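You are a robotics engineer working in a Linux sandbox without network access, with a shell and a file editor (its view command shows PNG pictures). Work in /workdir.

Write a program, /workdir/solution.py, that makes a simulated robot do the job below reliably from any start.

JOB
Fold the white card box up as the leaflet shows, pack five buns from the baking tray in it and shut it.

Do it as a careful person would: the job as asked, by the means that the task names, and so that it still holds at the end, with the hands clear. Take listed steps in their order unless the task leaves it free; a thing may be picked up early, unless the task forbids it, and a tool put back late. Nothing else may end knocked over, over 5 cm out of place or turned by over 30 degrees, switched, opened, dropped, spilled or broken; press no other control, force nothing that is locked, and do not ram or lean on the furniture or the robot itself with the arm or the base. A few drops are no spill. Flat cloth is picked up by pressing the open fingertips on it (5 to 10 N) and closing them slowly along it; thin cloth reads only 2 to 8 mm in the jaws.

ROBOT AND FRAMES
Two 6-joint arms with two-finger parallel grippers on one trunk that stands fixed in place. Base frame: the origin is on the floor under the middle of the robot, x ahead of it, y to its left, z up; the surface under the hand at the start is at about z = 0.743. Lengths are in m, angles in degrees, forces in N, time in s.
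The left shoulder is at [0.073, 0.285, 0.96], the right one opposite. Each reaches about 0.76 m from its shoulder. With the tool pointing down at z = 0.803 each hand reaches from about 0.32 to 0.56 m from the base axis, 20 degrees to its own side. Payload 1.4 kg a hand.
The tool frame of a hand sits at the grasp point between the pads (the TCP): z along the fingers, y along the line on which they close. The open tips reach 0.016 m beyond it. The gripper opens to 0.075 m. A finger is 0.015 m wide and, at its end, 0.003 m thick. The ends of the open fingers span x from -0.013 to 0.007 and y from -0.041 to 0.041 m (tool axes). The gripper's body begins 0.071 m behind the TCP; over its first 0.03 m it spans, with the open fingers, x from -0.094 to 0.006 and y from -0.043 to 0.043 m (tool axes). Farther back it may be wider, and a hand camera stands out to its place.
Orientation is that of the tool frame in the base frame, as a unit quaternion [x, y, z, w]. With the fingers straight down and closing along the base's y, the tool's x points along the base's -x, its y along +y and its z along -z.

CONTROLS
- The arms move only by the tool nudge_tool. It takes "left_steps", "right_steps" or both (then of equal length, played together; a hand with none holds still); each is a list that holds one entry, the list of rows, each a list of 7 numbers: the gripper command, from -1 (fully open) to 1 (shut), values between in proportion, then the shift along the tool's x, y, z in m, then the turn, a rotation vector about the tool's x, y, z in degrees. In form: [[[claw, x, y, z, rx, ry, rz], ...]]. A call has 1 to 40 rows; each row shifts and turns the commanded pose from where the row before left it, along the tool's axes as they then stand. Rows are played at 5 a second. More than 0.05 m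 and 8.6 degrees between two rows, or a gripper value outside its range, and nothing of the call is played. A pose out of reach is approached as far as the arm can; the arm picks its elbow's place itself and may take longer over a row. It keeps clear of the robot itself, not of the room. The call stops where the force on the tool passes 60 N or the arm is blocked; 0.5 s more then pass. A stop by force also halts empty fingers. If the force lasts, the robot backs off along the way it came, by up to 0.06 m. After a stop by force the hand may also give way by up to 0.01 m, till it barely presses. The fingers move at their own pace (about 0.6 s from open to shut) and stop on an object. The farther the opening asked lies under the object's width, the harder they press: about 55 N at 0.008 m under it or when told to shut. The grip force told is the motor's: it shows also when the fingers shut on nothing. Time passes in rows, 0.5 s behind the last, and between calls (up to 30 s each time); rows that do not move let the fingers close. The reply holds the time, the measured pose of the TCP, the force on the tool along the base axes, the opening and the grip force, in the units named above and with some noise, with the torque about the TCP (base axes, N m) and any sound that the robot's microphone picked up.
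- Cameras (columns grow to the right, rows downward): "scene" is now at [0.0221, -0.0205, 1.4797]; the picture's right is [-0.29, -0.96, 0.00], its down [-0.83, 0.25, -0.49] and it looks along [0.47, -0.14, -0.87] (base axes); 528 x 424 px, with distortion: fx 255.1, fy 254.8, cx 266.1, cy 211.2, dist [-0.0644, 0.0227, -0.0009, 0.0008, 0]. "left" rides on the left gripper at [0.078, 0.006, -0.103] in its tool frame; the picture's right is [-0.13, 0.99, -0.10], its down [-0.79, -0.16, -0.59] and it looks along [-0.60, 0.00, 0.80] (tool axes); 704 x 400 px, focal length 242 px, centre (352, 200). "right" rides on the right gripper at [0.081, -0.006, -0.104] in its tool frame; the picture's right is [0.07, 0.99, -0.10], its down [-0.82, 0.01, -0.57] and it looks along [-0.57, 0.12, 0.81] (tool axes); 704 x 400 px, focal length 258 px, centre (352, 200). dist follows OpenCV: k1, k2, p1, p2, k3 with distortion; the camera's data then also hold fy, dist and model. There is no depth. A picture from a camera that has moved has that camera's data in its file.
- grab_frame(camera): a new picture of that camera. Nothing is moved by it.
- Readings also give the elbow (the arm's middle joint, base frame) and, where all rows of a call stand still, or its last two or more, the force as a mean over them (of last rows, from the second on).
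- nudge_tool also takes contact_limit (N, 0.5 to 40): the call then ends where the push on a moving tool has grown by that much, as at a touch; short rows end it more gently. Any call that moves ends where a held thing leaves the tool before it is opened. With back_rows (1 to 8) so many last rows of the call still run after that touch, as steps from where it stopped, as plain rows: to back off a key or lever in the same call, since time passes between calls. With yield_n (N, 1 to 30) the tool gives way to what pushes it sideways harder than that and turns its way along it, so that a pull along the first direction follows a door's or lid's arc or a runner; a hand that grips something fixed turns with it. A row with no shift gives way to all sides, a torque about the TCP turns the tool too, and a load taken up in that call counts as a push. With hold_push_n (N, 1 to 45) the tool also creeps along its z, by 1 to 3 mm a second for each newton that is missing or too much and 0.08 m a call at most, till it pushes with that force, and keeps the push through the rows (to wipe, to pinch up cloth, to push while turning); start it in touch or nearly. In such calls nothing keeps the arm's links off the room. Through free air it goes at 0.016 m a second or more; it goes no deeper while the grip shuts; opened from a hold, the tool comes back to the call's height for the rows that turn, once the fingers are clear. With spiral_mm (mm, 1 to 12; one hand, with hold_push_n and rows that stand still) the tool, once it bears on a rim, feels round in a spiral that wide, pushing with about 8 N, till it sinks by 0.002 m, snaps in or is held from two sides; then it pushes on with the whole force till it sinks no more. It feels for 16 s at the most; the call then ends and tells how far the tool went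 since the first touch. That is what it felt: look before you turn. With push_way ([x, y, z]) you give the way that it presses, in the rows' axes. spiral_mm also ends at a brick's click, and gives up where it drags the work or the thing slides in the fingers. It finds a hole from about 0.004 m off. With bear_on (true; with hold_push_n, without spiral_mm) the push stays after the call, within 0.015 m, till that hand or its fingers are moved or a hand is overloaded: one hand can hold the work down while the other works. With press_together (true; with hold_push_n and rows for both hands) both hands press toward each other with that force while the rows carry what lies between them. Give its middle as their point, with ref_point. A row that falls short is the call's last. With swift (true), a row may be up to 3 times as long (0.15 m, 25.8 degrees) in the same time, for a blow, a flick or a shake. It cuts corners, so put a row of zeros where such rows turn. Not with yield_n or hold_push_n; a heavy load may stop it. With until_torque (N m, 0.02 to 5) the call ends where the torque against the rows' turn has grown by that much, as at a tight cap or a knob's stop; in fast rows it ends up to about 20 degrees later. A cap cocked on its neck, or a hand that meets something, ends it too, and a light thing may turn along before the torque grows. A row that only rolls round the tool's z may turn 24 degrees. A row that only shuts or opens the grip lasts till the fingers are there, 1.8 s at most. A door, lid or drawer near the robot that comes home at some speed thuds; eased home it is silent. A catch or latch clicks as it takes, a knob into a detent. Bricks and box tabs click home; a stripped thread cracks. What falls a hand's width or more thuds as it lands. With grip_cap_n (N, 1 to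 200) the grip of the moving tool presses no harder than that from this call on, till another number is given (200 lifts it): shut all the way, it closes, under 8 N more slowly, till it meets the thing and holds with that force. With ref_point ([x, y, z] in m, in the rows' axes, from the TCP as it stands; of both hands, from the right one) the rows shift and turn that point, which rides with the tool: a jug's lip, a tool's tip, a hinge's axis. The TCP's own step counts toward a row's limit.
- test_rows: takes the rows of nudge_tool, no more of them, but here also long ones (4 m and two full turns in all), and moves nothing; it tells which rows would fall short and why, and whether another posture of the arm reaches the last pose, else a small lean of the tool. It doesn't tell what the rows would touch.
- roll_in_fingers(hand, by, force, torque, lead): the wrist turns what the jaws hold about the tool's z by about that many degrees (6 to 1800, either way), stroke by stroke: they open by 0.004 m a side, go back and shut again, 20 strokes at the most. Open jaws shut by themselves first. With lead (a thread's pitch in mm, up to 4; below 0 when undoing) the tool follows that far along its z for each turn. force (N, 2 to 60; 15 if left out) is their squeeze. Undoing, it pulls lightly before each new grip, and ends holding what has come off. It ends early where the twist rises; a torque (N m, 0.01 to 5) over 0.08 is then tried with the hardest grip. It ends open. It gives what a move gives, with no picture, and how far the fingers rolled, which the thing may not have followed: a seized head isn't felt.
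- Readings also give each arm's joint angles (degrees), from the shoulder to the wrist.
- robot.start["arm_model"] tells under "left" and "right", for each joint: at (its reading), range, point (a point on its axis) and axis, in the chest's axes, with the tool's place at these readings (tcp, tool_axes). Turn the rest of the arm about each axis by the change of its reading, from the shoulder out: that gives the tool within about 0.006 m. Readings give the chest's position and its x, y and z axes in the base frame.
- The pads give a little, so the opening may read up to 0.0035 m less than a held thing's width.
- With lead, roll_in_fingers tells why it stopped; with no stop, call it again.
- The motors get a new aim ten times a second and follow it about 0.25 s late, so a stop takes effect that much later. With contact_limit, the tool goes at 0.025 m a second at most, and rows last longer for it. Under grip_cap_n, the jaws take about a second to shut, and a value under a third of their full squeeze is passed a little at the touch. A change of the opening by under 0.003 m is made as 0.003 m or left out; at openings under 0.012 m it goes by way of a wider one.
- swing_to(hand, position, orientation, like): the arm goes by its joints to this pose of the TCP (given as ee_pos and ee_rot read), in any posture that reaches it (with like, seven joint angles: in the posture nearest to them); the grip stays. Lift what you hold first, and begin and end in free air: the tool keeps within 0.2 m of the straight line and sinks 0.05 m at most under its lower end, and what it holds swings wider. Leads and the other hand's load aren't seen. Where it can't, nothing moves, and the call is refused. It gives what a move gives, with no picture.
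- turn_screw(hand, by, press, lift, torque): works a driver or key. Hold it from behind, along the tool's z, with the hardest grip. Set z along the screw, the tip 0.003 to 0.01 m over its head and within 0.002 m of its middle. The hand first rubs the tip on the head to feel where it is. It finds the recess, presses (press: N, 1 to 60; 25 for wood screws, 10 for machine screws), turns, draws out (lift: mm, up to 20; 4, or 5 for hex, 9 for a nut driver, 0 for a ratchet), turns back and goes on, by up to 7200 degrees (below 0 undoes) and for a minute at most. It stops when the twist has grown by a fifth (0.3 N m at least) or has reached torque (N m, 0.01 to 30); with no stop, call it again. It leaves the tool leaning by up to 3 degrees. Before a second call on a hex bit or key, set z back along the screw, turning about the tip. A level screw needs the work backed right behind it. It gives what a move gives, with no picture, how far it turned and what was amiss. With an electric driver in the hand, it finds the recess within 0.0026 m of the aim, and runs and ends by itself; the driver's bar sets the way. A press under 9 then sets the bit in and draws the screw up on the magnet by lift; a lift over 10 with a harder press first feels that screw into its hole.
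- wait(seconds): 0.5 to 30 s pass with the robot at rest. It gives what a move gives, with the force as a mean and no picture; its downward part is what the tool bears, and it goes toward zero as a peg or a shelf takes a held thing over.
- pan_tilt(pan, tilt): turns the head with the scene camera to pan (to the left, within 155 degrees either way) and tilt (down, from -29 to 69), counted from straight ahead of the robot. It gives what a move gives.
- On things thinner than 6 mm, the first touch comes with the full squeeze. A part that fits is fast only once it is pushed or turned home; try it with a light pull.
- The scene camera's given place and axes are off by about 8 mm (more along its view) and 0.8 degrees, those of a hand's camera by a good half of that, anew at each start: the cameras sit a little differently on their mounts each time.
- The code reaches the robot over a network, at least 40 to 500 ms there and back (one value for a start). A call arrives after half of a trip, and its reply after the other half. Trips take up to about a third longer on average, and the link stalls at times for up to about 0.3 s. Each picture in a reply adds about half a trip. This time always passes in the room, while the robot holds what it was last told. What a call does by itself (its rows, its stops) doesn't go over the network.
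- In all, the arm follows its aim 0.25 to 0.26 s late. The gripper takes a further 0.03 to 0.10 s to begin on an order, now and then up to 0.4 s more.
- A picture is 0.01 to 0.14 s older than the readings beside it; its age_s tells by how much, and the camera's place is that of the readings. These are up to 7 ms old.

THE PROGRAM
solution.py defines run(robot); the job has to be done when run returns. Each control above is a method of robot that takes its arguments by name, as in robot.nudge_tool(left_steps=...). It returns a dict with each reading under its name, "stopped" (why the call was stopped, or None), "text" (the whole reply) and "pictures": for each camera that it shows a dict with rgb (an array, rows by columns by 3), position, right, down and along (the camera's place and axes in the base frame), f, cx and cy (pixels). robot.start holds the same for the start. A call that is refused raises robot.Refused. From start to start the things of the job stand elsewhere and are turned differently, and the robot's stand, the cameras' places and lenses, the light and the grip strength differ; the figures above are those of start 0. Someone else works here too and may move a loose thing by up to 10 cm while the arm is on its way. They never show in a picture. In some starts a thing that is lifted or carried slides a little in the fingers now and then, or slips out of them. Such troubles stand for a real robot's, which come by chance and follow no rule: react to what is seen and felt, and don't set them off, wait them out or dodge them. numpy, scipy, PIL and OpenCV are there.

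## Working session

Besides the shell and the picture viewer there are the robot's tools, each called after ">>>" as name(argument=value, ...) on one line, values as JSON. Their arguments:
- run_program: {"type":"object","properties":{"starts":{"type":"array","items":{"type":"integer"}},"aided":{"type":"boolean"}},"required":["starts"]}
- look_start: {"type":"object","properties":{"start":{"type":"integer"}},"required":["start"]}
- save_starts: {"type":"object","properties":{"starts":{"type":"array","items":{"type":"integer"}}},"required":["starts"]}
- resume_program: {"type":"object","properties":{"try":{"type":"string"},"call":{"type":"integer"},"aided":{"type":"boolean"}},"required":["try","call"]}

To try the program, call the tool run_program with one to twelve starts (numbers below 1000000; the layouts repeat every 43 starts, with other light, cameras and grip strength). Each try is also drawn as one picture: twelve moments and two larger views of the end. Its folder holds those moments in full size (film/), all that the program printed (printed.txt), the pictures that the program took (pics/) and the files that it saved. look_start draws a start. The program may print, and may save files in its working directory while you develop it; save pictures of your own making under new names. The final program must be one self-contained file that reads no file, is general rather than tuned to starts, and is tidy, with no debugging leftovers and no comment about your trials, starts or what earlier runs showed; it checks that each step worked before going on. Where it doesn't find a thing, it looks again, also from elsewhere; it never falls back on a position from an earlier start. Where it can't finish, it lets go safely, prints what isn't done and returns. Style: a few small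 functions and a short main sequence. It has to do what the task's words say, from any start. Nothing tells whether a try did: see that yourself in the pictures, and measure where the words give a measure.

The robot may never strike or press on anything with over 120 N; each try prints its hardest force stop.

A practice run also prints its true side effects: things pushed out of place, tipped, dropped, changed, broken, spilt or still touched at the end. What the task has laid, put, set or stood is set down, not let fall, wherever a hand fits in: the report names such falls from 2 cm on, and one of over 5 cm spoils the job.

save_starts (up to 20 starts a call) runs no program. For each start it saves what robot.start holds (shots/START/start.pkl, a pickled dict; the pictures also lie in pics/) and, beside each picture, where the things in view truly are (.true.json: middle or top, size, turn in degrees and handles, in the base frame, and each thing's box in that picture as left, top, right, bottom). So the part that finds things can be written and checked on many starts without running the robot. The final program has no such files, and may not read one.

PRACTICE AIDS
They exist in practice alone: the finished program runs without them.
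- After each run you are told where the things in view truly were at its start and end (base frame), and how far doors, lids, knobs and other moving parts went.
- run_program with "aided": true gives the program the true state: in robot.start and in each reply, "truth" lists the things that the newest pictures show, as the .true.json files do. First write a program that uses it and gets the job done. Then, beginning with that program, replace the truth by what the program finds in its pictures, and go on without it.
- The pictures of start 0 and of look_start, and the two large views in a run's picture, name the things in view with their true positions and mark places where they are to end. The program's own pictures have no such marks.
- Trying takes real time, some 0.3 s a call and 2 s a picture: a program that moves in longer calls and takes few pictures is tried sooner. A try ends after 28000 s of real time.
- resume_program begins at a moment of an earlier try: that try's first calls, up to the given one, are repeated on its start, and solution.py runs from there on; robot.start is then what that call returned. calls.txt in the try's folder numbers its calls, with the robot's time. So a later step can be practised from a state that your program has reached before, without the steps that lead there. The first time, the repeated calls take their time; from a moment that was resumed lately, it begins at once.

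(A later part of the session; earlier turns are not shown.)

```bash
cd /workdir && cat see.py
```

```text
# ---------------------------------------------------------------- seeing

FINGER = [(x, y, z) for z, xs, ys in ((-3, (-9, 8), (35, 43)), (35, (-9, 36), (35, 56)), (90, (-14, 80), (35, 76))) for x in xs for y in ys]
GRIPPER = [FINGER, np.multiply(FINGER, [1, -1, 1]), [(x, y, z) for x in (-14, 95) for y in (-76, 76) for z in (80, 125)]]
TABLE = 742
PLAY = (0.15, 0.2, 0.25, 0.4, 0.5, 0.3)  # degrees by which the joints' offsets change from pose to pose
SLACK = np.array([0.5, 0.4, 0.6, 3, 3, 3])  # and how large they may be
SLOTS = [[(x, -92.4), (x + 35.5, -92.4), (x + 35.5, -88.3), (x, -88.3)] for x in (-68.5, 33)]


def unit(vectors):
    return vectors / (norm(vectors, axis=-1, keepdims=True) + 1e-9)


def pick(image, pixels):
    return cv2.remap(image, np.float32(pixels), None, cv2.INTER_LINEAR)


def marks_on(name):
    """Points on a panel's edges as rows of x, y, the edge's direction, and whether it is a crease."""
    hinges = [(x, y, -sin(heading), cos(heading)) for parent, (x, y, heading), _ in PANELS.values() if parent == name]
    rows = []
    for loop in [PANELS[name][2]] + ([slot[::-1] for slot in SLOTS] if name == "base" else []):
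        for a, b in zip(np.array(loop, float), np.roll(loop, -1, axis=0)):
            way = (b - a) / norm(b - a)
            for point in a + np.arange(3, norm(b - a) - 2, 4)[:, None] * way:
                if all(abs((point[0] - x) * dx + (point[1] - y) * dy) > 0.01 for x, y, dx, dy in hinges):
                    rows.append([*point, *way, name != "base" and point[1] == 0])
    return np.array(rows)


MARKS = {name: marks_on(name) for name in PANELS}


def edges_of(box, eye, names=PANELS):
    """The marks on the faces that look at the eye: places, directions (card on the left), and crease flags."""
    parts = []
    for name in names:
        frame, marks = box.panel(name), MARKS[name]
        face = np.sign(frame[:3, Z] @ (eye - frame[:3, 3]))
        parts.append(np.c_[frame[:3, 3] + marks[:, :2] @ frame[:3, :2].T + 1.5 * face * frame[:3, Z],
                           face * marks[:, 2:4] @ frame[:3, :2].T, marks[:, 4] * (1 if abs(box.angles[name]) < 12 and name not in ("wall top", "inner wall") else 2)])
    parts = np.concatenate(parts)
    return parts[:, :3], parts[:, 3:6], parts[:, 6]


def first_hit(box, eye, points):
    """How far behind (+) or before (-) each point its line of sight first meets the box, in mm."""
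    nearest = np.full(len(points), np.inf)
    for name, (_, _, outline) in PANELS.items():
        to_panel = inv(box.panel(name))
        start, rays = carry(to_panel, eye), (points - eye) @ to_panel[:3, :3].T
        part = (1.5 * np.sign(start[Z]) - start[Z]) / (rays[:, Z] + 1e-9)
        hull = cv2.convexHull(np.float32(outline))[:, 0]
        normals = (np.roll(hull, -1, axis=0) - hull) @ [[0, -1], [1, 0]]
        within = ((start + part[:, None] * rays)[:, :2] @ normals.T < (hull * normals).sum(1)).all(1) & (part > 0)
        nearest[within] = np.minimum(nearest, part)[within]
    return (nearest - 1) * norm(points - eye, axis=1)


class View:
    def __init__(self, picture, arm=None):
        self.arm, self.rgb, self.play = arm, np.asarray(picture["rgb"]), np.zeros(6)
        self.soft = cv2.GaussianBlur(np.float32(self.rgb), (0, 0), 0.9) + 15
        self.hazy = cv2.GaussianBlur(self.soft.mean(2), (0, 0), 1.4)
        self.lens = np.array([[picture["f"], 0, picture["cx"] - 0.5], [0, picture.get("fy", picture["f"]), picture["cy"] - 0.5], [0, 0, 1]])
        self.dist = np.array(picture.get("dist", [0] * 5), float)
        self.mount = shift(*np.multiply(1000, picture["position"]))
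        self.mount[:3, :3] = Rotation.from_matrix(np.transpose([picture[axis] for axis in ("right", "down", "along")])).as_matrix()
        self.clear = np.ones(self.rgb.shape[:2], np.float32)
        if arm:
            self.mount, self.q = arm.bracket @ inv(arm.reading()) @ arm.drift @ self.mount, arm.joints(arm.reading())
            for part in GRIPPER:
                self.hide(self.pixels(part, self.mount))
            other = carry(arm.other.pose(), np.concatenate([[(0, 0, 0), (45, -40, 220), (45, 40, 220)], GRIPPER[2]]))
            if carry(inv(self.camera()), other)[:, Z].min() > -40:
                self.hide(self.pixels(other))

    def hide(self, pixels):
        cv2.fillConvexPoly(self.clear, cv2.convexHull(np.int32(pixels)), 0)

    def camera(self):
        return self.arm.forward(self.q + self.arm.usual + self.play) @ self.mount if self.arm else self.mount

    def pixels(self, points, camera=None):
        seen = carry(inv(self.camera() if camera is None else camera), points)
        x, y = np.clip(seen[:, :2] / np.maximum(seen[:, 2:], 1), -4, 4).T
        (k1, k2, p1, p2, k3), r2 = self.dist, x * x + y * y
        gain = 1 + r2 * (k1 + r2 * (k2 + r2 * k3)) + 2 * p1 * y + 2 * p2 * x
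        return np.c_[x * gain + p2 * r2, y * gain + p1 * r2, np.ones(len(x))] @ self.lens[:2].T

    def on_level(self, pixels, z):
        camera = self.camera()
        flat = cv2.undistortPoints(np.float64(pixels).reshape(-1, 1, 2), self.lens, self.dist)[:, 0]
        rays = np.c_[flat, np.ones(len(flat))] @ camera[:3, :3].T
        return camera[:3, 3] + rays * (z - camera[Z, 3]) / rays[:, 2:]

    def marks(self, box, names=PANELS, camera=None):
        """Each mark's pixel, outward direction, kind (0 edge on card, 1 crease, 2 none, 3 outline), and whether it is in sight."""
        camera = self.camera() if camera is None else camera
        eye = camera[:3, 3]
        points, ways, kinds = edges_of(box, eye, names)
        pixels = self.pixels(points, camera)
        across = unit((self.pixels(points + ways, camera) - pixels) @ [[0, 1], [-1, 0]])
        kinds[(kinds == 0) & np.isinf(first_hit(box, eye, points + 6 * unit(np.cross(ways, eye - points))))] = 3
        return pixels, across, np.int32(kinds), (first_hit(box, eye, points) > -4) & (kinds != 2) & (pick(self.clear, pixels[None])[0] > 0.99)

    def cardness(self, box):
        """How near each pixel comes to the colour that the box has in this picture."""
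        spots = np.concatenate([carry(box.panel(name), np.pad(0.6 * marks[:, :2] + 0.4 * marks[:, :2].mean(0), ((0, 0), (0, 1)))) for name, marks in MARKS.items()])
        spots = self.pixels(spots)[None]
        colours = np.r_[pick(self.soft, spots)[pick(self.clear, spots) > 0.99], [[200, 200, 200]]]
        shade = np.log(self.soft / np.float32(np.median(colours[colours.min(1) >= np.median(colours.min(1))], axis=0)))
        dimming = shade.mean(2)
        return np.exp(-16 * ((shade - dimming[..., None]) ** 2).sum(2)) * np.clip(5 * (dimming + 1.1), 0, 1)

    def profiles(self, box, steps, names=PANELS):
        """Across each mark in sight, how much the picture looks like that edge at each step (pixels)."""
        pixels, across, kinds, in_sight = self.marks(box, names)
        sample = lambda image, off: pick(image, pixels[:, None] + across[:, None] * (steps + off)[:, None])
        grooved, outermost = kinds[:, None] == 1, kinds[:, None] == 3
        strength = np.where(grooved, sample(self.hazy, 5) + sample(self.hazy, -5) - 2 * sample(self.hazy, 0), norm(sample(self.soft, 1) - sample(self.soft, -1), axis=-1))
        peaks = (strength > np.roll(strength, 1, axis=1)) & (strength >= np.roll(strength, -1, axis=1)) & (abs(steps) < steps[-1])
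        peaks &= in_sight[:, None] & (sample(self.clear, -4) * sample(self.clear, 4) > 0.99)
        likely = np.where(grooved, sample(self.card, 0), sample(self.card, -3) * (1 - 0.7 * outermost * sample(self.card, 3)))
        return pixels, across, in_sight, peaks * likely * strength / (sample(self.hazy, 0) + 1)


def slopes_of(view, box, place, state, names):
    """How each mark's pixel moves with each number of the state."""
    eye, moves = view.camera()[:3, 3], []
    for nudge in np.eye(len(state) + 1)[:, :-1]:
        place(state + 0.01 * nudge)
        moves.append(view.pixels(edges_of(box, eye, names)[0]))
    return 100 * (np.array(moves[:-1]) - moves[-1])


def fit_roughly(view, box, place, state, names):
    """Search widely for the state that has card inside the box's outline and none outside."""
    dice, spread = np.random.default_rng(0), 2.0
    for blur in (14, 10, 7, 5, 4, 3):
        place(state)
        pixels, across, kinds, in_sight = view.marks(box, names)
        used = np.flatnonzero(in_sight & (kinds == 3))[::2]
        if len(used) < 10:
            break
        tries = spread * dice.normal(size=(3000, len(state))) * dice.random((3000, 1)) ** 0.5
        spots = pixels[used] + np.tensordot(tries, slopes_of(view, box, place, state, names)[:, used], 1)
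        card, reach = cv2.GaussianBlur(view.card, (0, 0), blur / 1.5), blur * across[used]
        scores = ((pick(card, spots - reach) - pick(card, spots + reach)) * pick(view.clear, spots + reach)).sum(1) - 0.3 * ((state + tries) ** 2).sum(1)
        state, spread = state + tries[scores.argmax()], 0.65 * spread
    return state


def fit(views, box, place, state, names):
    """Refine the state till the box's edges lie on those in the views. Returns the share of them that were found."""
    for slack in (0.5, 0.3, 0.15, 0.05, 0, 0):
        rows, errors, count, steps = [], [], 0, np.linspace(-1, 1, 61) * (4 + 30 * slack)
        for view in views:
            place(state)
            _, across, in_sight, likeness = view.profiles(box, steps, names)
            slopes = (slopes_of(view, box, place, state, names) * across).sum(2).T
            likeness = likeness * np.exp(-(steps / (2 * slack * norm(slopes, axis=1, keepdims=True) + 3)) ** 4)
            found = likeness.max(1) > 0.07 + 0.15 * slack
            rows.append(slopes[found])
            errors.append(steps[likeness.argmax(1)][found])
            count += in_sight.sum()
        rows, errors, change = np.concatenate(rows), np.concatenate(errors), 0 * state
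        for scale in np.geomspace(1 + 15 * slack, 0.7 + 3 * slack, 8):
            weights = 0.25 / (scale ** 2 + (errors - rows @ change) ** 2)
            change = np.linalg.solve(rows.T * weights @ rows + np.eye(len(state)), rows.T * weights @ errors - state)
        state = state + change
    place(state)
    return (abs(errors - rows @ change) < 1.5).sum() / max(count, 60)


def true_up_bracket(arm, views):
    """Shift the hand camera so that the open fingertips lie where it sees them, dark in all the views."""
    tips, view, seen = np.array([[-5.2, -39, 0], [-5.2, 39, 0]]), views[0], []
    brightest = np.max([view.rgb for view in views], axis=(0, 3))
    for tip, behind in zip(view.pixels(tips, view.mount), view.pixels(tips + [3, 0, 10], view.mount)):
        ahead = (tip - behind) / norm(tip - behind)
        patch = cv2.resize(cv2.getRectSubPix(brightest, (71, 71), tuple(tip)), None, fx=4, fy=4, interpolation=cv2.INTER_CUBIC)
        dark = np.uint8(patch < np.percentile(patch, [8, 55]).mean())
        blobs = cv2.connectedComponents(cv2.morphologyEx(dark, cv2.MORPH_OPEN, cv2.getStructuringElement(cv2.MORPH_ELLIPSE, (15, 15))))[1]
        finger = (np.argwhere(blobs == 1 + np.bincount(blobs[-1], minlength=2)[1:].argmax())[:, ::-1] + 0.5) / 4 - 35.5 + tip
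        reach = finger @ ahead
        end = finger[reach > reach.max() - 2].mean(0)
        seen.append(end + ahead * (reach.max() - end @ ahead))
    move = shift(*least_squares(lambda by: (view.pixels(tips, shift(*by) @ view.mount) - seen).ravel(), np.zeros(3)).x)
    arm.bracket = move @ arm.bracket
    for view in views:
        view.mount = move @ view.mount


def glance(arm):
    arm.view = View(arm.robot.grab_frame(camera=arm.side)["pictures"][arm.side], arm)
    return arm.view


def views_from(arm, spots):
    """A view from each of the spots for which the arm has room."""
    for spot in spots:
        with suppress(Failed):
            arm.travel(spot, spot[Z, 3]).to().go()
            arm.correct(0)
            yield glance(arm)


def match(views, box, moved, rise=0, slack=(0,) * 6, turned=3, loose=(), names=PANELS):
    """Fit the box's pose, the angles of the loose creases and the arm's joint offsets to the views.
    `moved`, `rise`, `turned` and `slack` tell how far off the box's place, height and heading and the offsets may be."""
    arm, pose, angles = views[0].arm, box.pose, dict(box.angles)
    usual, plays = arm.usual if arm else 0, np.concatenate([view.play / PLAY for view in views])
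    doubt = np.r_[moved, moved, rise, min(moved / 3, turned), slack, PLAY * len(views), [4] * len(loose)]

    def place(state):
        numbers = state * doubt
        box.pose = pose @ shift(*numbers[:3]) @ turn(Z, numbers[3])
        box.angles.update({name: angles[name] + more for name, more in zip(loose, numbers[10 + len(plays):])})
        if arm:
            arm.usual = usual + numbers[4:10]
            for view, play in zip(views, numbers[10:10 + len(plays)].reshape(-1, 6)):
                view.play = play

    state = np.r_[np.zeros(10), plays, np.zeros(len(loose))]
    for view in views:
        view.card = view.cardness(box)
    if moved > 3 and len(views) == 1:
        state = fit_roughly(views[0], box, place, state, names)
    return fit(views, box, place, state, names)


def support(views, box, name, angle, expected):
    """How well the views, and what is expected, bear out that a crease stands at this angle."""
    box.angles[name], total = angle, -min(2, ((angle - expected) / 20) ** 2)
    cut = np.concatenate([MARKS[part][:, 4] for part in carried_by(name)]) == 0
    for view in views:
        _, _, in_sight, likeness = view.profiles(box, np.linspace(-2.5, 2.5, 11), carried_by(name))
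        total += (np.minimum(likeness.max(1), 0.2) - 0.06)[in_sight & cut].sum()
    return total


def locate(view, box, loose=()):
    """Find the box in a view by its steady panels, near where it was or else farther off."""
    before, steady = box.pose, [name for name in PANELS if not any(name in carried_by(other) for other in loose)]
    for moved in (6, 20, 45):
        view.share = match([view], box, moved, names=steady)
        if view.share > 0.5:
            return True
        box.pose, view.play = before, np.zeros(6)
    return False


def read_angles(views, box):
    loose, box.loose = box.loose, {}
    for name, before in loose.items():
        expected = box.angles[name]
        angles = [angle for angle in range(-2, 102, 2) if min(before - 2, expected - 18) <= angle <= expected + 18]
        box.angles[name] = max(angles, key=lambda angle: support(views, box, name, angle, expected))
    return match(views, box, 2, loose=loose)


def viewpoints(arm, box):
    """Poses near the hand's own from which it sees the box, and how the loose creases stand; the best first, and well apart."""
    def worth(pose):
        camera = pose @ arm.view.mount
        pixels, across, kinds, in_sight = arm.view.marks(box, camera=camera)
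        ways = edges_of(box, camera[:3, 3])[1][in_sight & (kinds == 3), :2]
        worth = math.log(1 + np.linalg.eigvalsh(ways.T @ ways)[0]) - norm((pose - arm.aim)[:3, 3]) / 250
        for name, more in itertools.product(box.loose, (-16, 16)):
            box.angles[name] += more
            moves = ((arm.view.pixels(edges_of(box, camera[:3, 3])[0], camera) - pixels) * across).sum(1)
            box.angles[name] -= more
            worth += 0.6 * math.log(4 + (np.minimum(moves ** 2, 144) * np.where(kinds == 3, 1, 0.3))[in_sight].sum())
        return worth

    raised = raised_to(box.level(95), arm.aim)
    poses = [shift(x, y) @ raised for x in (-120, -60, 0, 60) for y in (-140, -70, 0, 70, 140)]
    apart = lambda pose: norm((pose - arm.other.aim)[:2, 3])
    poses = [pose for pose in poses if apart(pose) >= min(220, apart(raised))]
    poses = sorted((pose for pose in poses if arm.ease([pose]) > 3 and 240 < pose[X, 3] < max(500, raised[X, 3] + 1)), key=worth)
    while poses:
        yield poses[-1]
        poses = [pose for pose in poses if abs(pose - poses[-1])[:2, 3].min() > 1]


def look(arm, box):
    """Bring the box's pose up to date and, from two places, the angles of the loose creases."""
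    views = []
    for view in views_from(arm, viewpoints(arm, box)):
        if locate(view, box, box.loose):
            views.append(view)
        if len(views) > bool(box.loose):
            share = read_angles(views, box)
            arm.correct(view.play / 2)
            return share
    raise Failed("the box is not to be seen")


def approach(arm, box, pose, level=80, width=OPEN, grip=200):
    """Go to a pose close to the box, follow if that has moved, and take out what is left of the errors."""
    spot = inv(box.pose) @ pose
    for _ in range(3):
        arm.travel(box.pose @ spot, box.level(level), width).to().go(grip)
        before = box.pose
        if locate(glance(arm), box):
            arm.correct(arm.view.play)
        if box.is_at(before, 12):
            return arm.view.share
    raise Failed("the box does not stay in its place")


def from_above(view, z, pitch=4):
    """The picture laid onto a level, and the place of each of its pixels."""
    places = np.stack(np.meshgrid(np.arange(0, 900, pitch), np.arange(-640, 880, pitch), [z], indexing="ij"), -1)[:, :, 0]
    pixels = np.float32(view.pixels(places.reshape(-1, 3))).reshape(*places.shape[:2], 2)
    return cv2.remap(view.rgb, pixels, None, cv2.INTER_LINEAR), places


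def find_blank(view, box):
    """Search the table for the flat box's outline, white on its inner side."""
    image, places = from_above(view, TABLE)
    white = np.minimum(np.float32(image.min(2)) / (image.max(2) + np.float32(40)), 0.62)
    slopes, guesses = np.gradient(cv2.GaussianBlur(white, (0, 0), 1.2)), []
    slopes /= norm(slopes, axis=0) + 0.01
    for heading in range(-60, 61, 3):
        blank, shape = Box(turn(Z, heading)), np.zeros((201, 201), np.float32)
        for name in PANELS:
            cv2.fillPoly(shape, [np.int32(blank.corners(name)[:, 1::-1] / 4 + 100.5)], 1)
        scores = sum(cv2.filter2D(slope, -1, outline) for slope, outline in zip(slopes, np.gradient(shape)))
        guesses.append((scores.max(), heading, *places[np.unravel_index(scores.argmax(), scores.shape)]))
    _, heading, *place = max(guesses)
    box.pose = shift(*place) @ turn(Z, heading)
    return match([view], box, 3, 3)


def calibrate(arm, box, spots, turned):
    """Learn the arm's joint offsets, and the box's pose by that arm, from several views."""
    views, arm.usual = [], np.zeros(6)
    for spot in spots:
        arm.travel(arm.over(shift(*box.pose[:3, 3]) @ spot, 0), box.level(110)).to().go()
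        views.append(glance(arm))
    true_up_bracket(arm, views)
    for count, view in enumerate(views, 1):
        match([view], box, 20 / count, 8 / count, SLACK / count, turned)
        share = match(views[:count], box, 15, 6, SLACK, turned)
    arm.correct(0)
    return share


class Table:
    """What the head camera tells of the table: how far it reaches and where it is bare."""

    def __init__(self, robot):
        robot.pan_tilt(pan=8, tilt=58)
        self.robot, self.drift = robot, np.eye(4)

    def view(self):
        view = View(self.robot.grab_frame(camera="scene")["pictures"]["scene"])
        view.mount = self.drift @ view.mount
        return view

    def angle(self, box, name):
        view = self.view()
        locate(view, box, [name])
        read_angles([view], box)
        return box.angles[name]

    def chart(self, view, box):
        """Note how deep each place lies in other things, and how far beyond the edge."""
        image, places = from_above(view, box.level(0))
        self.origin, tint = places[0, 0], np.log(cv2.GaussianBlur(np.float32(image), (0, 0), 1) + 50)
        tint -= 0.85 * tint.mean(2, keepdims=True)
        under = np.zeros(image.shape[:2], np.uint8)
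        for name in PANELS:
            cv2.fillPoly(under, [np.int32((box.corners(name) - self.origin)[:, 1::-1] / 4)], 1)
        away = distance_transform_edt(1 - under, 4)
        wood = np.median(tint[(away > 8) & (away < 50) & (places[..., X] > box.pose[X, 3] - 40)], axis=0)
        contrast = norm(np.median(tint[away == 0], axis=0) - wood)
        even = norm(np.concatenate(np.gradient(tint, axis=(0, 1)), 2), axis=2) < 0.12 * contrast
        unlike = norm(tint - wood, axis=2) / contrast
        parts, _ = label(binary_opening(even & (unlike < 0.8), iterations=2))
        bare = np.isin(parts, 1 + np.flatnonzero(np.bincount(parts[(away < 40) & (unlike < 0.3)])[1:] > 150))
        top = cv2.fillConvexPoly(0 * under, cv2.convexHull(np.argwhere(bare)[:, ::-1]), 1)
        things = binary_opening((top > 0) & ~bare & (away > 10), iterations=6)
        self.beyond = np.float32(distance_transform_edt(1 - top, 4))
        self.within = np.float32(np.maximum(0, 16 - distance_transform_edt(~things, 4)) + distance_transform_edt(things, 4))

    def station(self, box, x, y, heading, swing, footing, reach=700):
        """The pose nearest to this one, turned by `swing` at most, in which the box is clear of other things,
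        on the table for `footing` mm to each side, and within `reach` of the right shoulder."""
        whole = carry(inv(box.pose), edges_of(box, box.pose[:3, 3])[0])
        low, feet = whole[whole[:, Z] < 45], [(x, y, 0) for x in (-footing, footing) for y in (-100, 200)]

        def pose(off):
            return shift(x + off[0], y + off[1], box.level(0)) @ turn(Z, heading + off[2])

        def cost(off):
            on = lambda chart, points: pick(chart, (carry(inv(self.drift) @ pose(off), points) - self.origin)[None, :, 1::-1] / 4).max()
            return norm(np.divide(off, (30, 40, 6))) ** 2 + on(self.within, low) + on(self.beyond, feet) + max(0, norm(pose(off)[:2, 3] - (60, -300)) - reach)

        return pose(min(itertools.product(range(-60, 91, 6), range(-80, 81, 8), range(-swing, swing + 1, 3)), key=cost))
```

```bash
cd /workdir && cat fold.py
```

```text
# ---------------------------------------------------------------- folding

LOCKED = dict.fromkeys(carried_by("front wall") + ["left side", "right side", "left front ear", "right front ear"], 89)


def park(arm):
    side = np.sign(arm.foot[Y, 3])
    arm.travel(shift(250, 500 * side, 960) @ turn(Z, 40 * side), TABLE + 135).to().go()
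    arm.correct(0)


def leans(*angles, rolls=(0, 180)):
    """Turns of the hand about its closing line, either way round, that keep the camera high."""
    ways = [turn(Y, angle) @ turn(Z, roll) for angle in angles for roll in rolls]
    return [way for way in ways if way[Z, X] < sin(26)]


def stance(spot, tilt, width):
    """The hand with one tip planted on a spot, tilted about that tip."""
    return spot @ turn(X, tilt) @ shift(0, width / 2)


def lever(arm, box, name, along, way, goal, dip):
    """One stroke: plant a tip inside the crease, catch the panel's edge with the other finger and tilt."""
    start, flat, rim = box.angles[name], box.angles[name] < 8, 2 * (name == "front wall") * depth("wall top")
    inside = min((67 if flat else 64) - (depth(name) + rim) * cos(max(0, start - 5)), 32 if name == "inner wall" else depth(name) + 5)
    shut = max(2 + inside * sin(goal) / sin(goal - 32), inside * cos(32) + depth(name) * cos(goal - 32))
    bite = [(-dip, 20, 11), (0, 12, 20), (3, 4, 30), (7, 4, 30), (11, 4, 30), (17, 4, 22), (24, 5, 15), (32, 5, 11)]
    bend = [(0, 35, 8), (14, 8, 8), (24, 7, 8), (32, 7, 8)] if start < 30 else [(tilt, 22, 8) for tilt in (0, 14, 24, 32, 32)]

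    def hand(tilt, width):
        return stance(box.crease(name) @ shift(along, -inside, 1.5), tilt, width) @ way

    def move(tilt, width, claw, press=44 if flat else 33, inward=0.12, rows=3):
        push = box.crease(name)[:3, :3] @ [0, -inward * press, -press]
        return arm.to(hand(tilt, width), claw, push, (0, -way[Y, Y] * width / 2, 0), rows=rows)

    tilt = -dip * flat
    approach(arm, box, shift(*box.crease(name)[:3, :3] @ [0, rim, 25]) @ hand(tilt, OPEN))
    box.expect(name, 15 * flat)
    arm.to(shift(z=10) @ hand(tilt, OPEN)).to(hand(tilt, OPEN), step=4)
    move(tilt, OPEN, OPEN, inward=0).go()
    for tilt, closing, grip in bite if flat else bend:
        move(tilt, min(67, arm.opening()), max(shut, arm.opening() - closing)).go(grip)
        width = arm.opening()
        if norm((arm.pose() - arm.aim)[:2, 3]) > 30:
            arm.fail("skidded")
        if not flat:
            peak = tilt + math.degrees(math.acos(np.clip((width - inside * cos(tilt)) / (depth(name) + rim), -0.35, 1)))
            box.expect(name, 0.83 * peak - 31)
    move(tilt, width, arm.width, rows=8)
    for part in (0.25, 0.5, 0.75, 1):
        opened = width + (OPEN - width) * min(1, 1.5 * part)
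        move(tilt * (1 - 0.8 * part), opened, opened, 22, 0, 1)
    arm.to().go(grip)


def crease(arm, box, name, along, goal, enough):
    """Lever a panel up toward `goal` degrees, stroke by stroke, till it springs back no further than about `enough`."""
    station = box.pose
    for dip in (2.5, 1.5, 4, 2, 5, 1) * 3:
        if box.angles[name] > enough:
            return
        enough -= 2 * (box.angles[name] > enough - 12)
        if not box.is_at(station, 35):
            slide(arm, box, station)
        spot = box.crease(name) @ shift(along, -25, 1.5)
        poses = [stance(spot, -5, OPEN), stance(spot, 0, OPEN) @ shift(z=80), stance(spot, 32, OPEN), stance(spot, 32, 20)]
        way = arm.handiest(poses, [way @ turn(Y, -5) @ shift(-15) for way in leans(0, 10, -10, 20, -20)], 4)
        with suppress(Failed):
            lever(arm, box, name, along, way, goal, dip)
        arm.to(width=OPEN, rows=2).to(shift(z=15) @ arm.aim).to().go()
        look(arm, box)
    raise Failed(f"the {name} would not fold")


def draw(arm, box, goal):
    """Feel down for the flat box and draw it to the goal under the fingertips."""
    arm.travel(shift(z=-65) @ arm.over(shift(*carry(box.pose, [0, 50, 80])), 0), box.level(80), 0).go(30)
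    for _ in range(4):
        arm.to(shift(z=arm.pose()[Z, 3] - arm.aim[Z, 3] - 5) @ arm.aim, push=(0, 0, -10), step=4).go(30)
    way = (goal - box.pose)[:2, 3]
    arm.to(arm.over(shift(*way) @ arm.aim, 0), push=(*5 * unit(way), -12), step=10).to(shift(z=20) @ arm.aim).go(30)


def slide(arm, box, goal):
    """Take the box by a raised side and slide it to the goal."""
    holds = [inv(box.pose) @ box.panel(name) @ shift(along, 32) @ turn(X, -90) @ turn(X, (90 - box.angles[name]) / 2) @ way
             for way in leans(0, 15, -15) for along in (0, 45, -45) for name in ("left side", "right side") if box.angles[name] > 55]
    if box.is_at(goal, 15) or not holds:
        return
    hold = arm.handiest([box.pose, goal, shift(z=50) @ box.pose, shift(z=50) @ goal], holds)
    arm.travel(box.pose @ hold, box.level(80), 30).to(width=0, rows=4).go(30)
    start, way = box.pose, twist(inv(box.pose) @ goal)
    for part in np.linspace(0, 1, 5):
        arm.to(start @ untwist(way * part) @ shift(z=1) @ hold, step=15)
    arm.to().to(width=30, rows=3).to(arm.aim @ shift(z=45)).to(width=OPEN, rows=2).go(30)
    box.pose = goal
    look(arm, box)
    if not box.is_at(goal, 30):
        raise Failed("the box did not come along")


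def pin(arm, box, spots, press=15):
    """Hold the box down with both tips, at the first of these spots that comes easily."""
    spot = box.pose @ arm.handiest([box.pose, shift(z=70) @ box.pose], spots)
    arm.travel(shift(z=14) @ spot, box.level(70), 0).to(spot, step=4).to(push=(0, 0, -press)).go(30)


def fold_ear(arm, box, name, peak, enough=68):
    """Take an ear by its faces and roll it in about its crease, well past square."""
    side, up = PANELS[name][0], np.sign(PANELS[name][2][1][0])

    def hold(angle, stand=87):
        posed = Box(box.pose)
        posed.angles.update({side: stand, name: angle})
        return posed.panel(name) @ shift(33 * up, 40) @ turn(Y, 90 * up)

    def farthest(way):
        return next((angle - 5 for angle in range(int(start), peak, 5) if arm.ease([hold(angle) @ way]) < 2), peak)

    for _ in range(5):
        if box.angles[name] > enough:
            return
        start, stand = box.angles[name], box.angles[side]
        way = max(turn(Z, 90), turn(Z, -90), key=farthest)
        end = farthest(way)
        arm.travel(shift(*box.pose[:3, Y] * 150 * ("front" in name) + (0, 0, 60)) @ hold(start, stand) @ way, box.level(90), 34)
        arm.travel(hold(start, stand) @ way, box.level(75), 34).to(width=0, rows=5).go(40)
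        box.expect(name, 0.6 * end)
        for angle in [*np.linspace(start, end, 20), *[end] * 18, *np.linspace(end, 0.6 * end, 8)]:
            arm.to(hold(angle) @ way)
        arm.to().to(width=25, rows=3).to(shift(z=40) @ arm.aim).go(40)
        look(arm, box)
    raise Failed(f"the {name} would not fold")


def roll_front(arm, box):
    """Raise the front wall with the outer finger and turn the inner wall down over the ears with the other.
    Then squeeze the two together, ease the grip, and press the tabs home with the body of the hand."""
    def hand(y, z, tilt, width, lean=22):
        return stance(box.pose @ shift(55, y - 96.5, z), tilt, width) @ turn(Y, -lean) @ turn(Z, 180)

    sweep = [(-57 * cos(a) + 20 * cos(max(a, 55)) - 2, 57 * sin(a) - 20 * sin(max(a, 55)), max(35, a - 40), OPEN) for a in np.linspace(box.angles["front wall"] - 3, 86, 6)]
    sweep += [(3, 37, 46, OPEN), (3, 37, 46, OPEN), (-3, 38, 46, 58), (-4, 38, 42, 45), (-5, 38, 26, 39), (-5, 42, 8, 34)]
    sweep += [(-5, z, 0, 32) for z in (42, 39, 36, 32, 28, 25)] + [(-5, 20, 0, 28)]
    presses = [(22, 20, 30), (15, 24, 30)] + [(0, 14, 30), (0, 14, 3), (0, 30, 3), (0, 44, 3), (0, 44, 1), (13, 27, 30)] * 8
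    approach(arm, box, hand(*sweep[0]) @ shift(0, 10, 55), 110)
    arm.to(hand(*sweep[0]) @ shift(0, 8)).go()
    for step in sweep:
        with suppress(Failed):
            arm.to(hand(*step), step[3], arm.needed_push(20 if step[2] else 27), rows=3).go(40)
    for width, press, grip in itertools.takewhile(lambda _: not arm.clicked, presses):
        with suppress(Failed):
            arm.to(hand(-2, 12, 0, max(width - 3, 10), 27), width, (0, 0, -press), (94, 0, 87), rows=5).go(grip)
    box.angles.update(LOCKED if arm.clicked else {"front wall": 53, "wall top": 30, "inner wall": 72})
    arm.to().to(width=36, rows=3).to(shift(z=70) @ arm.aim).to(shift(y=-70) @ arm.aim).go(8)


def lid_at(box, angle):
    """The lid's frame when the back wall and the lid are folded by `angle` together."""
    return box.crease("back wall") @ turn(X, min(angle, 90)) @ shift(0, depth("back wall")) @ turn(X, max(0, angle - 90))


def raise_back(arm, box, peak=94):
    """Lift the lid by its flap, so that the back wall's crease gives."""
    def hold(angle):
        return lid_at(box, angle) @ shift(0, depth("lid")) @ turn(X, box.angles["lid flap"] - angle / 10) @ shift(0, 20) @ turn(X, -90)

    start, ways = box.angles["back wall"], [shift(along) @ turn(Y, -lean) for along in (0, -40) for lean in (15, 25, 35, 45)]
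    way = arm.handiest([shift(z=40) @ hold(start) @ shift(z=35), hold(start), hold(peak)], ways, 4)
    arm.travel(hold(start) @ shift(z=35) @ way, box.level(80 + 4 * start), 26).to(hold(start) @ way, step=10).to(width=0, rows=5).go(30)
    box.expect("back wall", 32)
    for angle in [*np.linspace(start, peak, 9)[1:], peak, peak, *np.linspace(peak, 52, 4)]:
        arm.to(hold(angle) @ way, push=arm.needed_push(6), rows=3).go(30)
    arm.to().to(width=26, rows=3).to(hold(angle) @ shift(z=40) @ way).to(width=OPEN, rows=2).go(30)


def behind_lid(box, angle):
    """The open hand with one tip on the lid's back; the other comes to lie behind the back wall."""
    spot = carry(inv(box.pose) @ lid_at(box, angle), [0, np.interp(angle, (25, 70, 85, 95, 110, 140), (175, 162, 162, 95, 95, 68)), np.interp(angle, (25, 70), (-17, -2))])
    return stance(box.pose @ shift(*spot), np.interp(angle, (25, 85, 135, 162, 180), (-20, -42, -42, -30, -20)), OPEN + 6) @ turn(Y, -25)


def swing_lid(arm, box, start, end, most=8, step=7):
    for angle in np.linspace(start, end, 2 + int(abs(end - start) / step))[1:]:
        arm.to(behind_lid(box, angle), OPEN, arm.needed_push(most), (0, -OPEN / 2, 0), rows=2).go()


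def before_box(box, y, z, tilt=22):
    """The shut hand at the front wall, the back of its rear finger about upright."""
    return box.pose @ shift(0, y, z) @ turn(X, tilt) @ turn(Y, -10)


def shut(arm, helper, box):
    """The arm pushes the lid over while the helper backs the box. Then the helper bends the flap down
    by its edge and gives way, as the arm presses the lid home."""
    helper.travel(before_box(box, -110, 38, 45), box.level(90), 0).to(before_box(box, -98, 38, 45)).go(30)
    arm.travel(behind_lid(box, 22) @ shift(0, 25), box.level(200)).go(30)
    swing_lid(arm, box, 22, 158)
    helper.to(before_box(box, -135, 55)).to(before_box(box, -132, 88)).go(30)
    for y, z in (-115, 86), (-109, 78), (-103, 73), (-94, 68), (-86, 66), (-79, 66), (-73, 66), (-73, 64):
        helper.to(before_box(box, y, z), push=helper.needed_push(5), rows=2).go(30)
    swing_lid(arm, box, 158, 174, 14, 4)
    helper.to(before_box(box, -95, 62), step=3).to(before_box(box, -135, 75)).go(30)
    swing_lid(arm, box, 174, 184, 20, 4)


def stays_down(box, pressed, free):
    """How well the print on the lid lies in the later view where it lay in the first, or a few degrees higher."""
    def print_at(view, angle):
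        spots = carry(lid_at(box, angle), [(x, y, 0) for x in range(-81, 82, 3) for y in range(95, 180, 3)])
        return np.log(pick(view.soft, view.pixels(spots)[None])[0]) @ [1, -1, 0]

    return max(np.corrcoef(print_at(pressed, 180), print_at(free, angle))[0, 1] for angle in range(176, 181))
```

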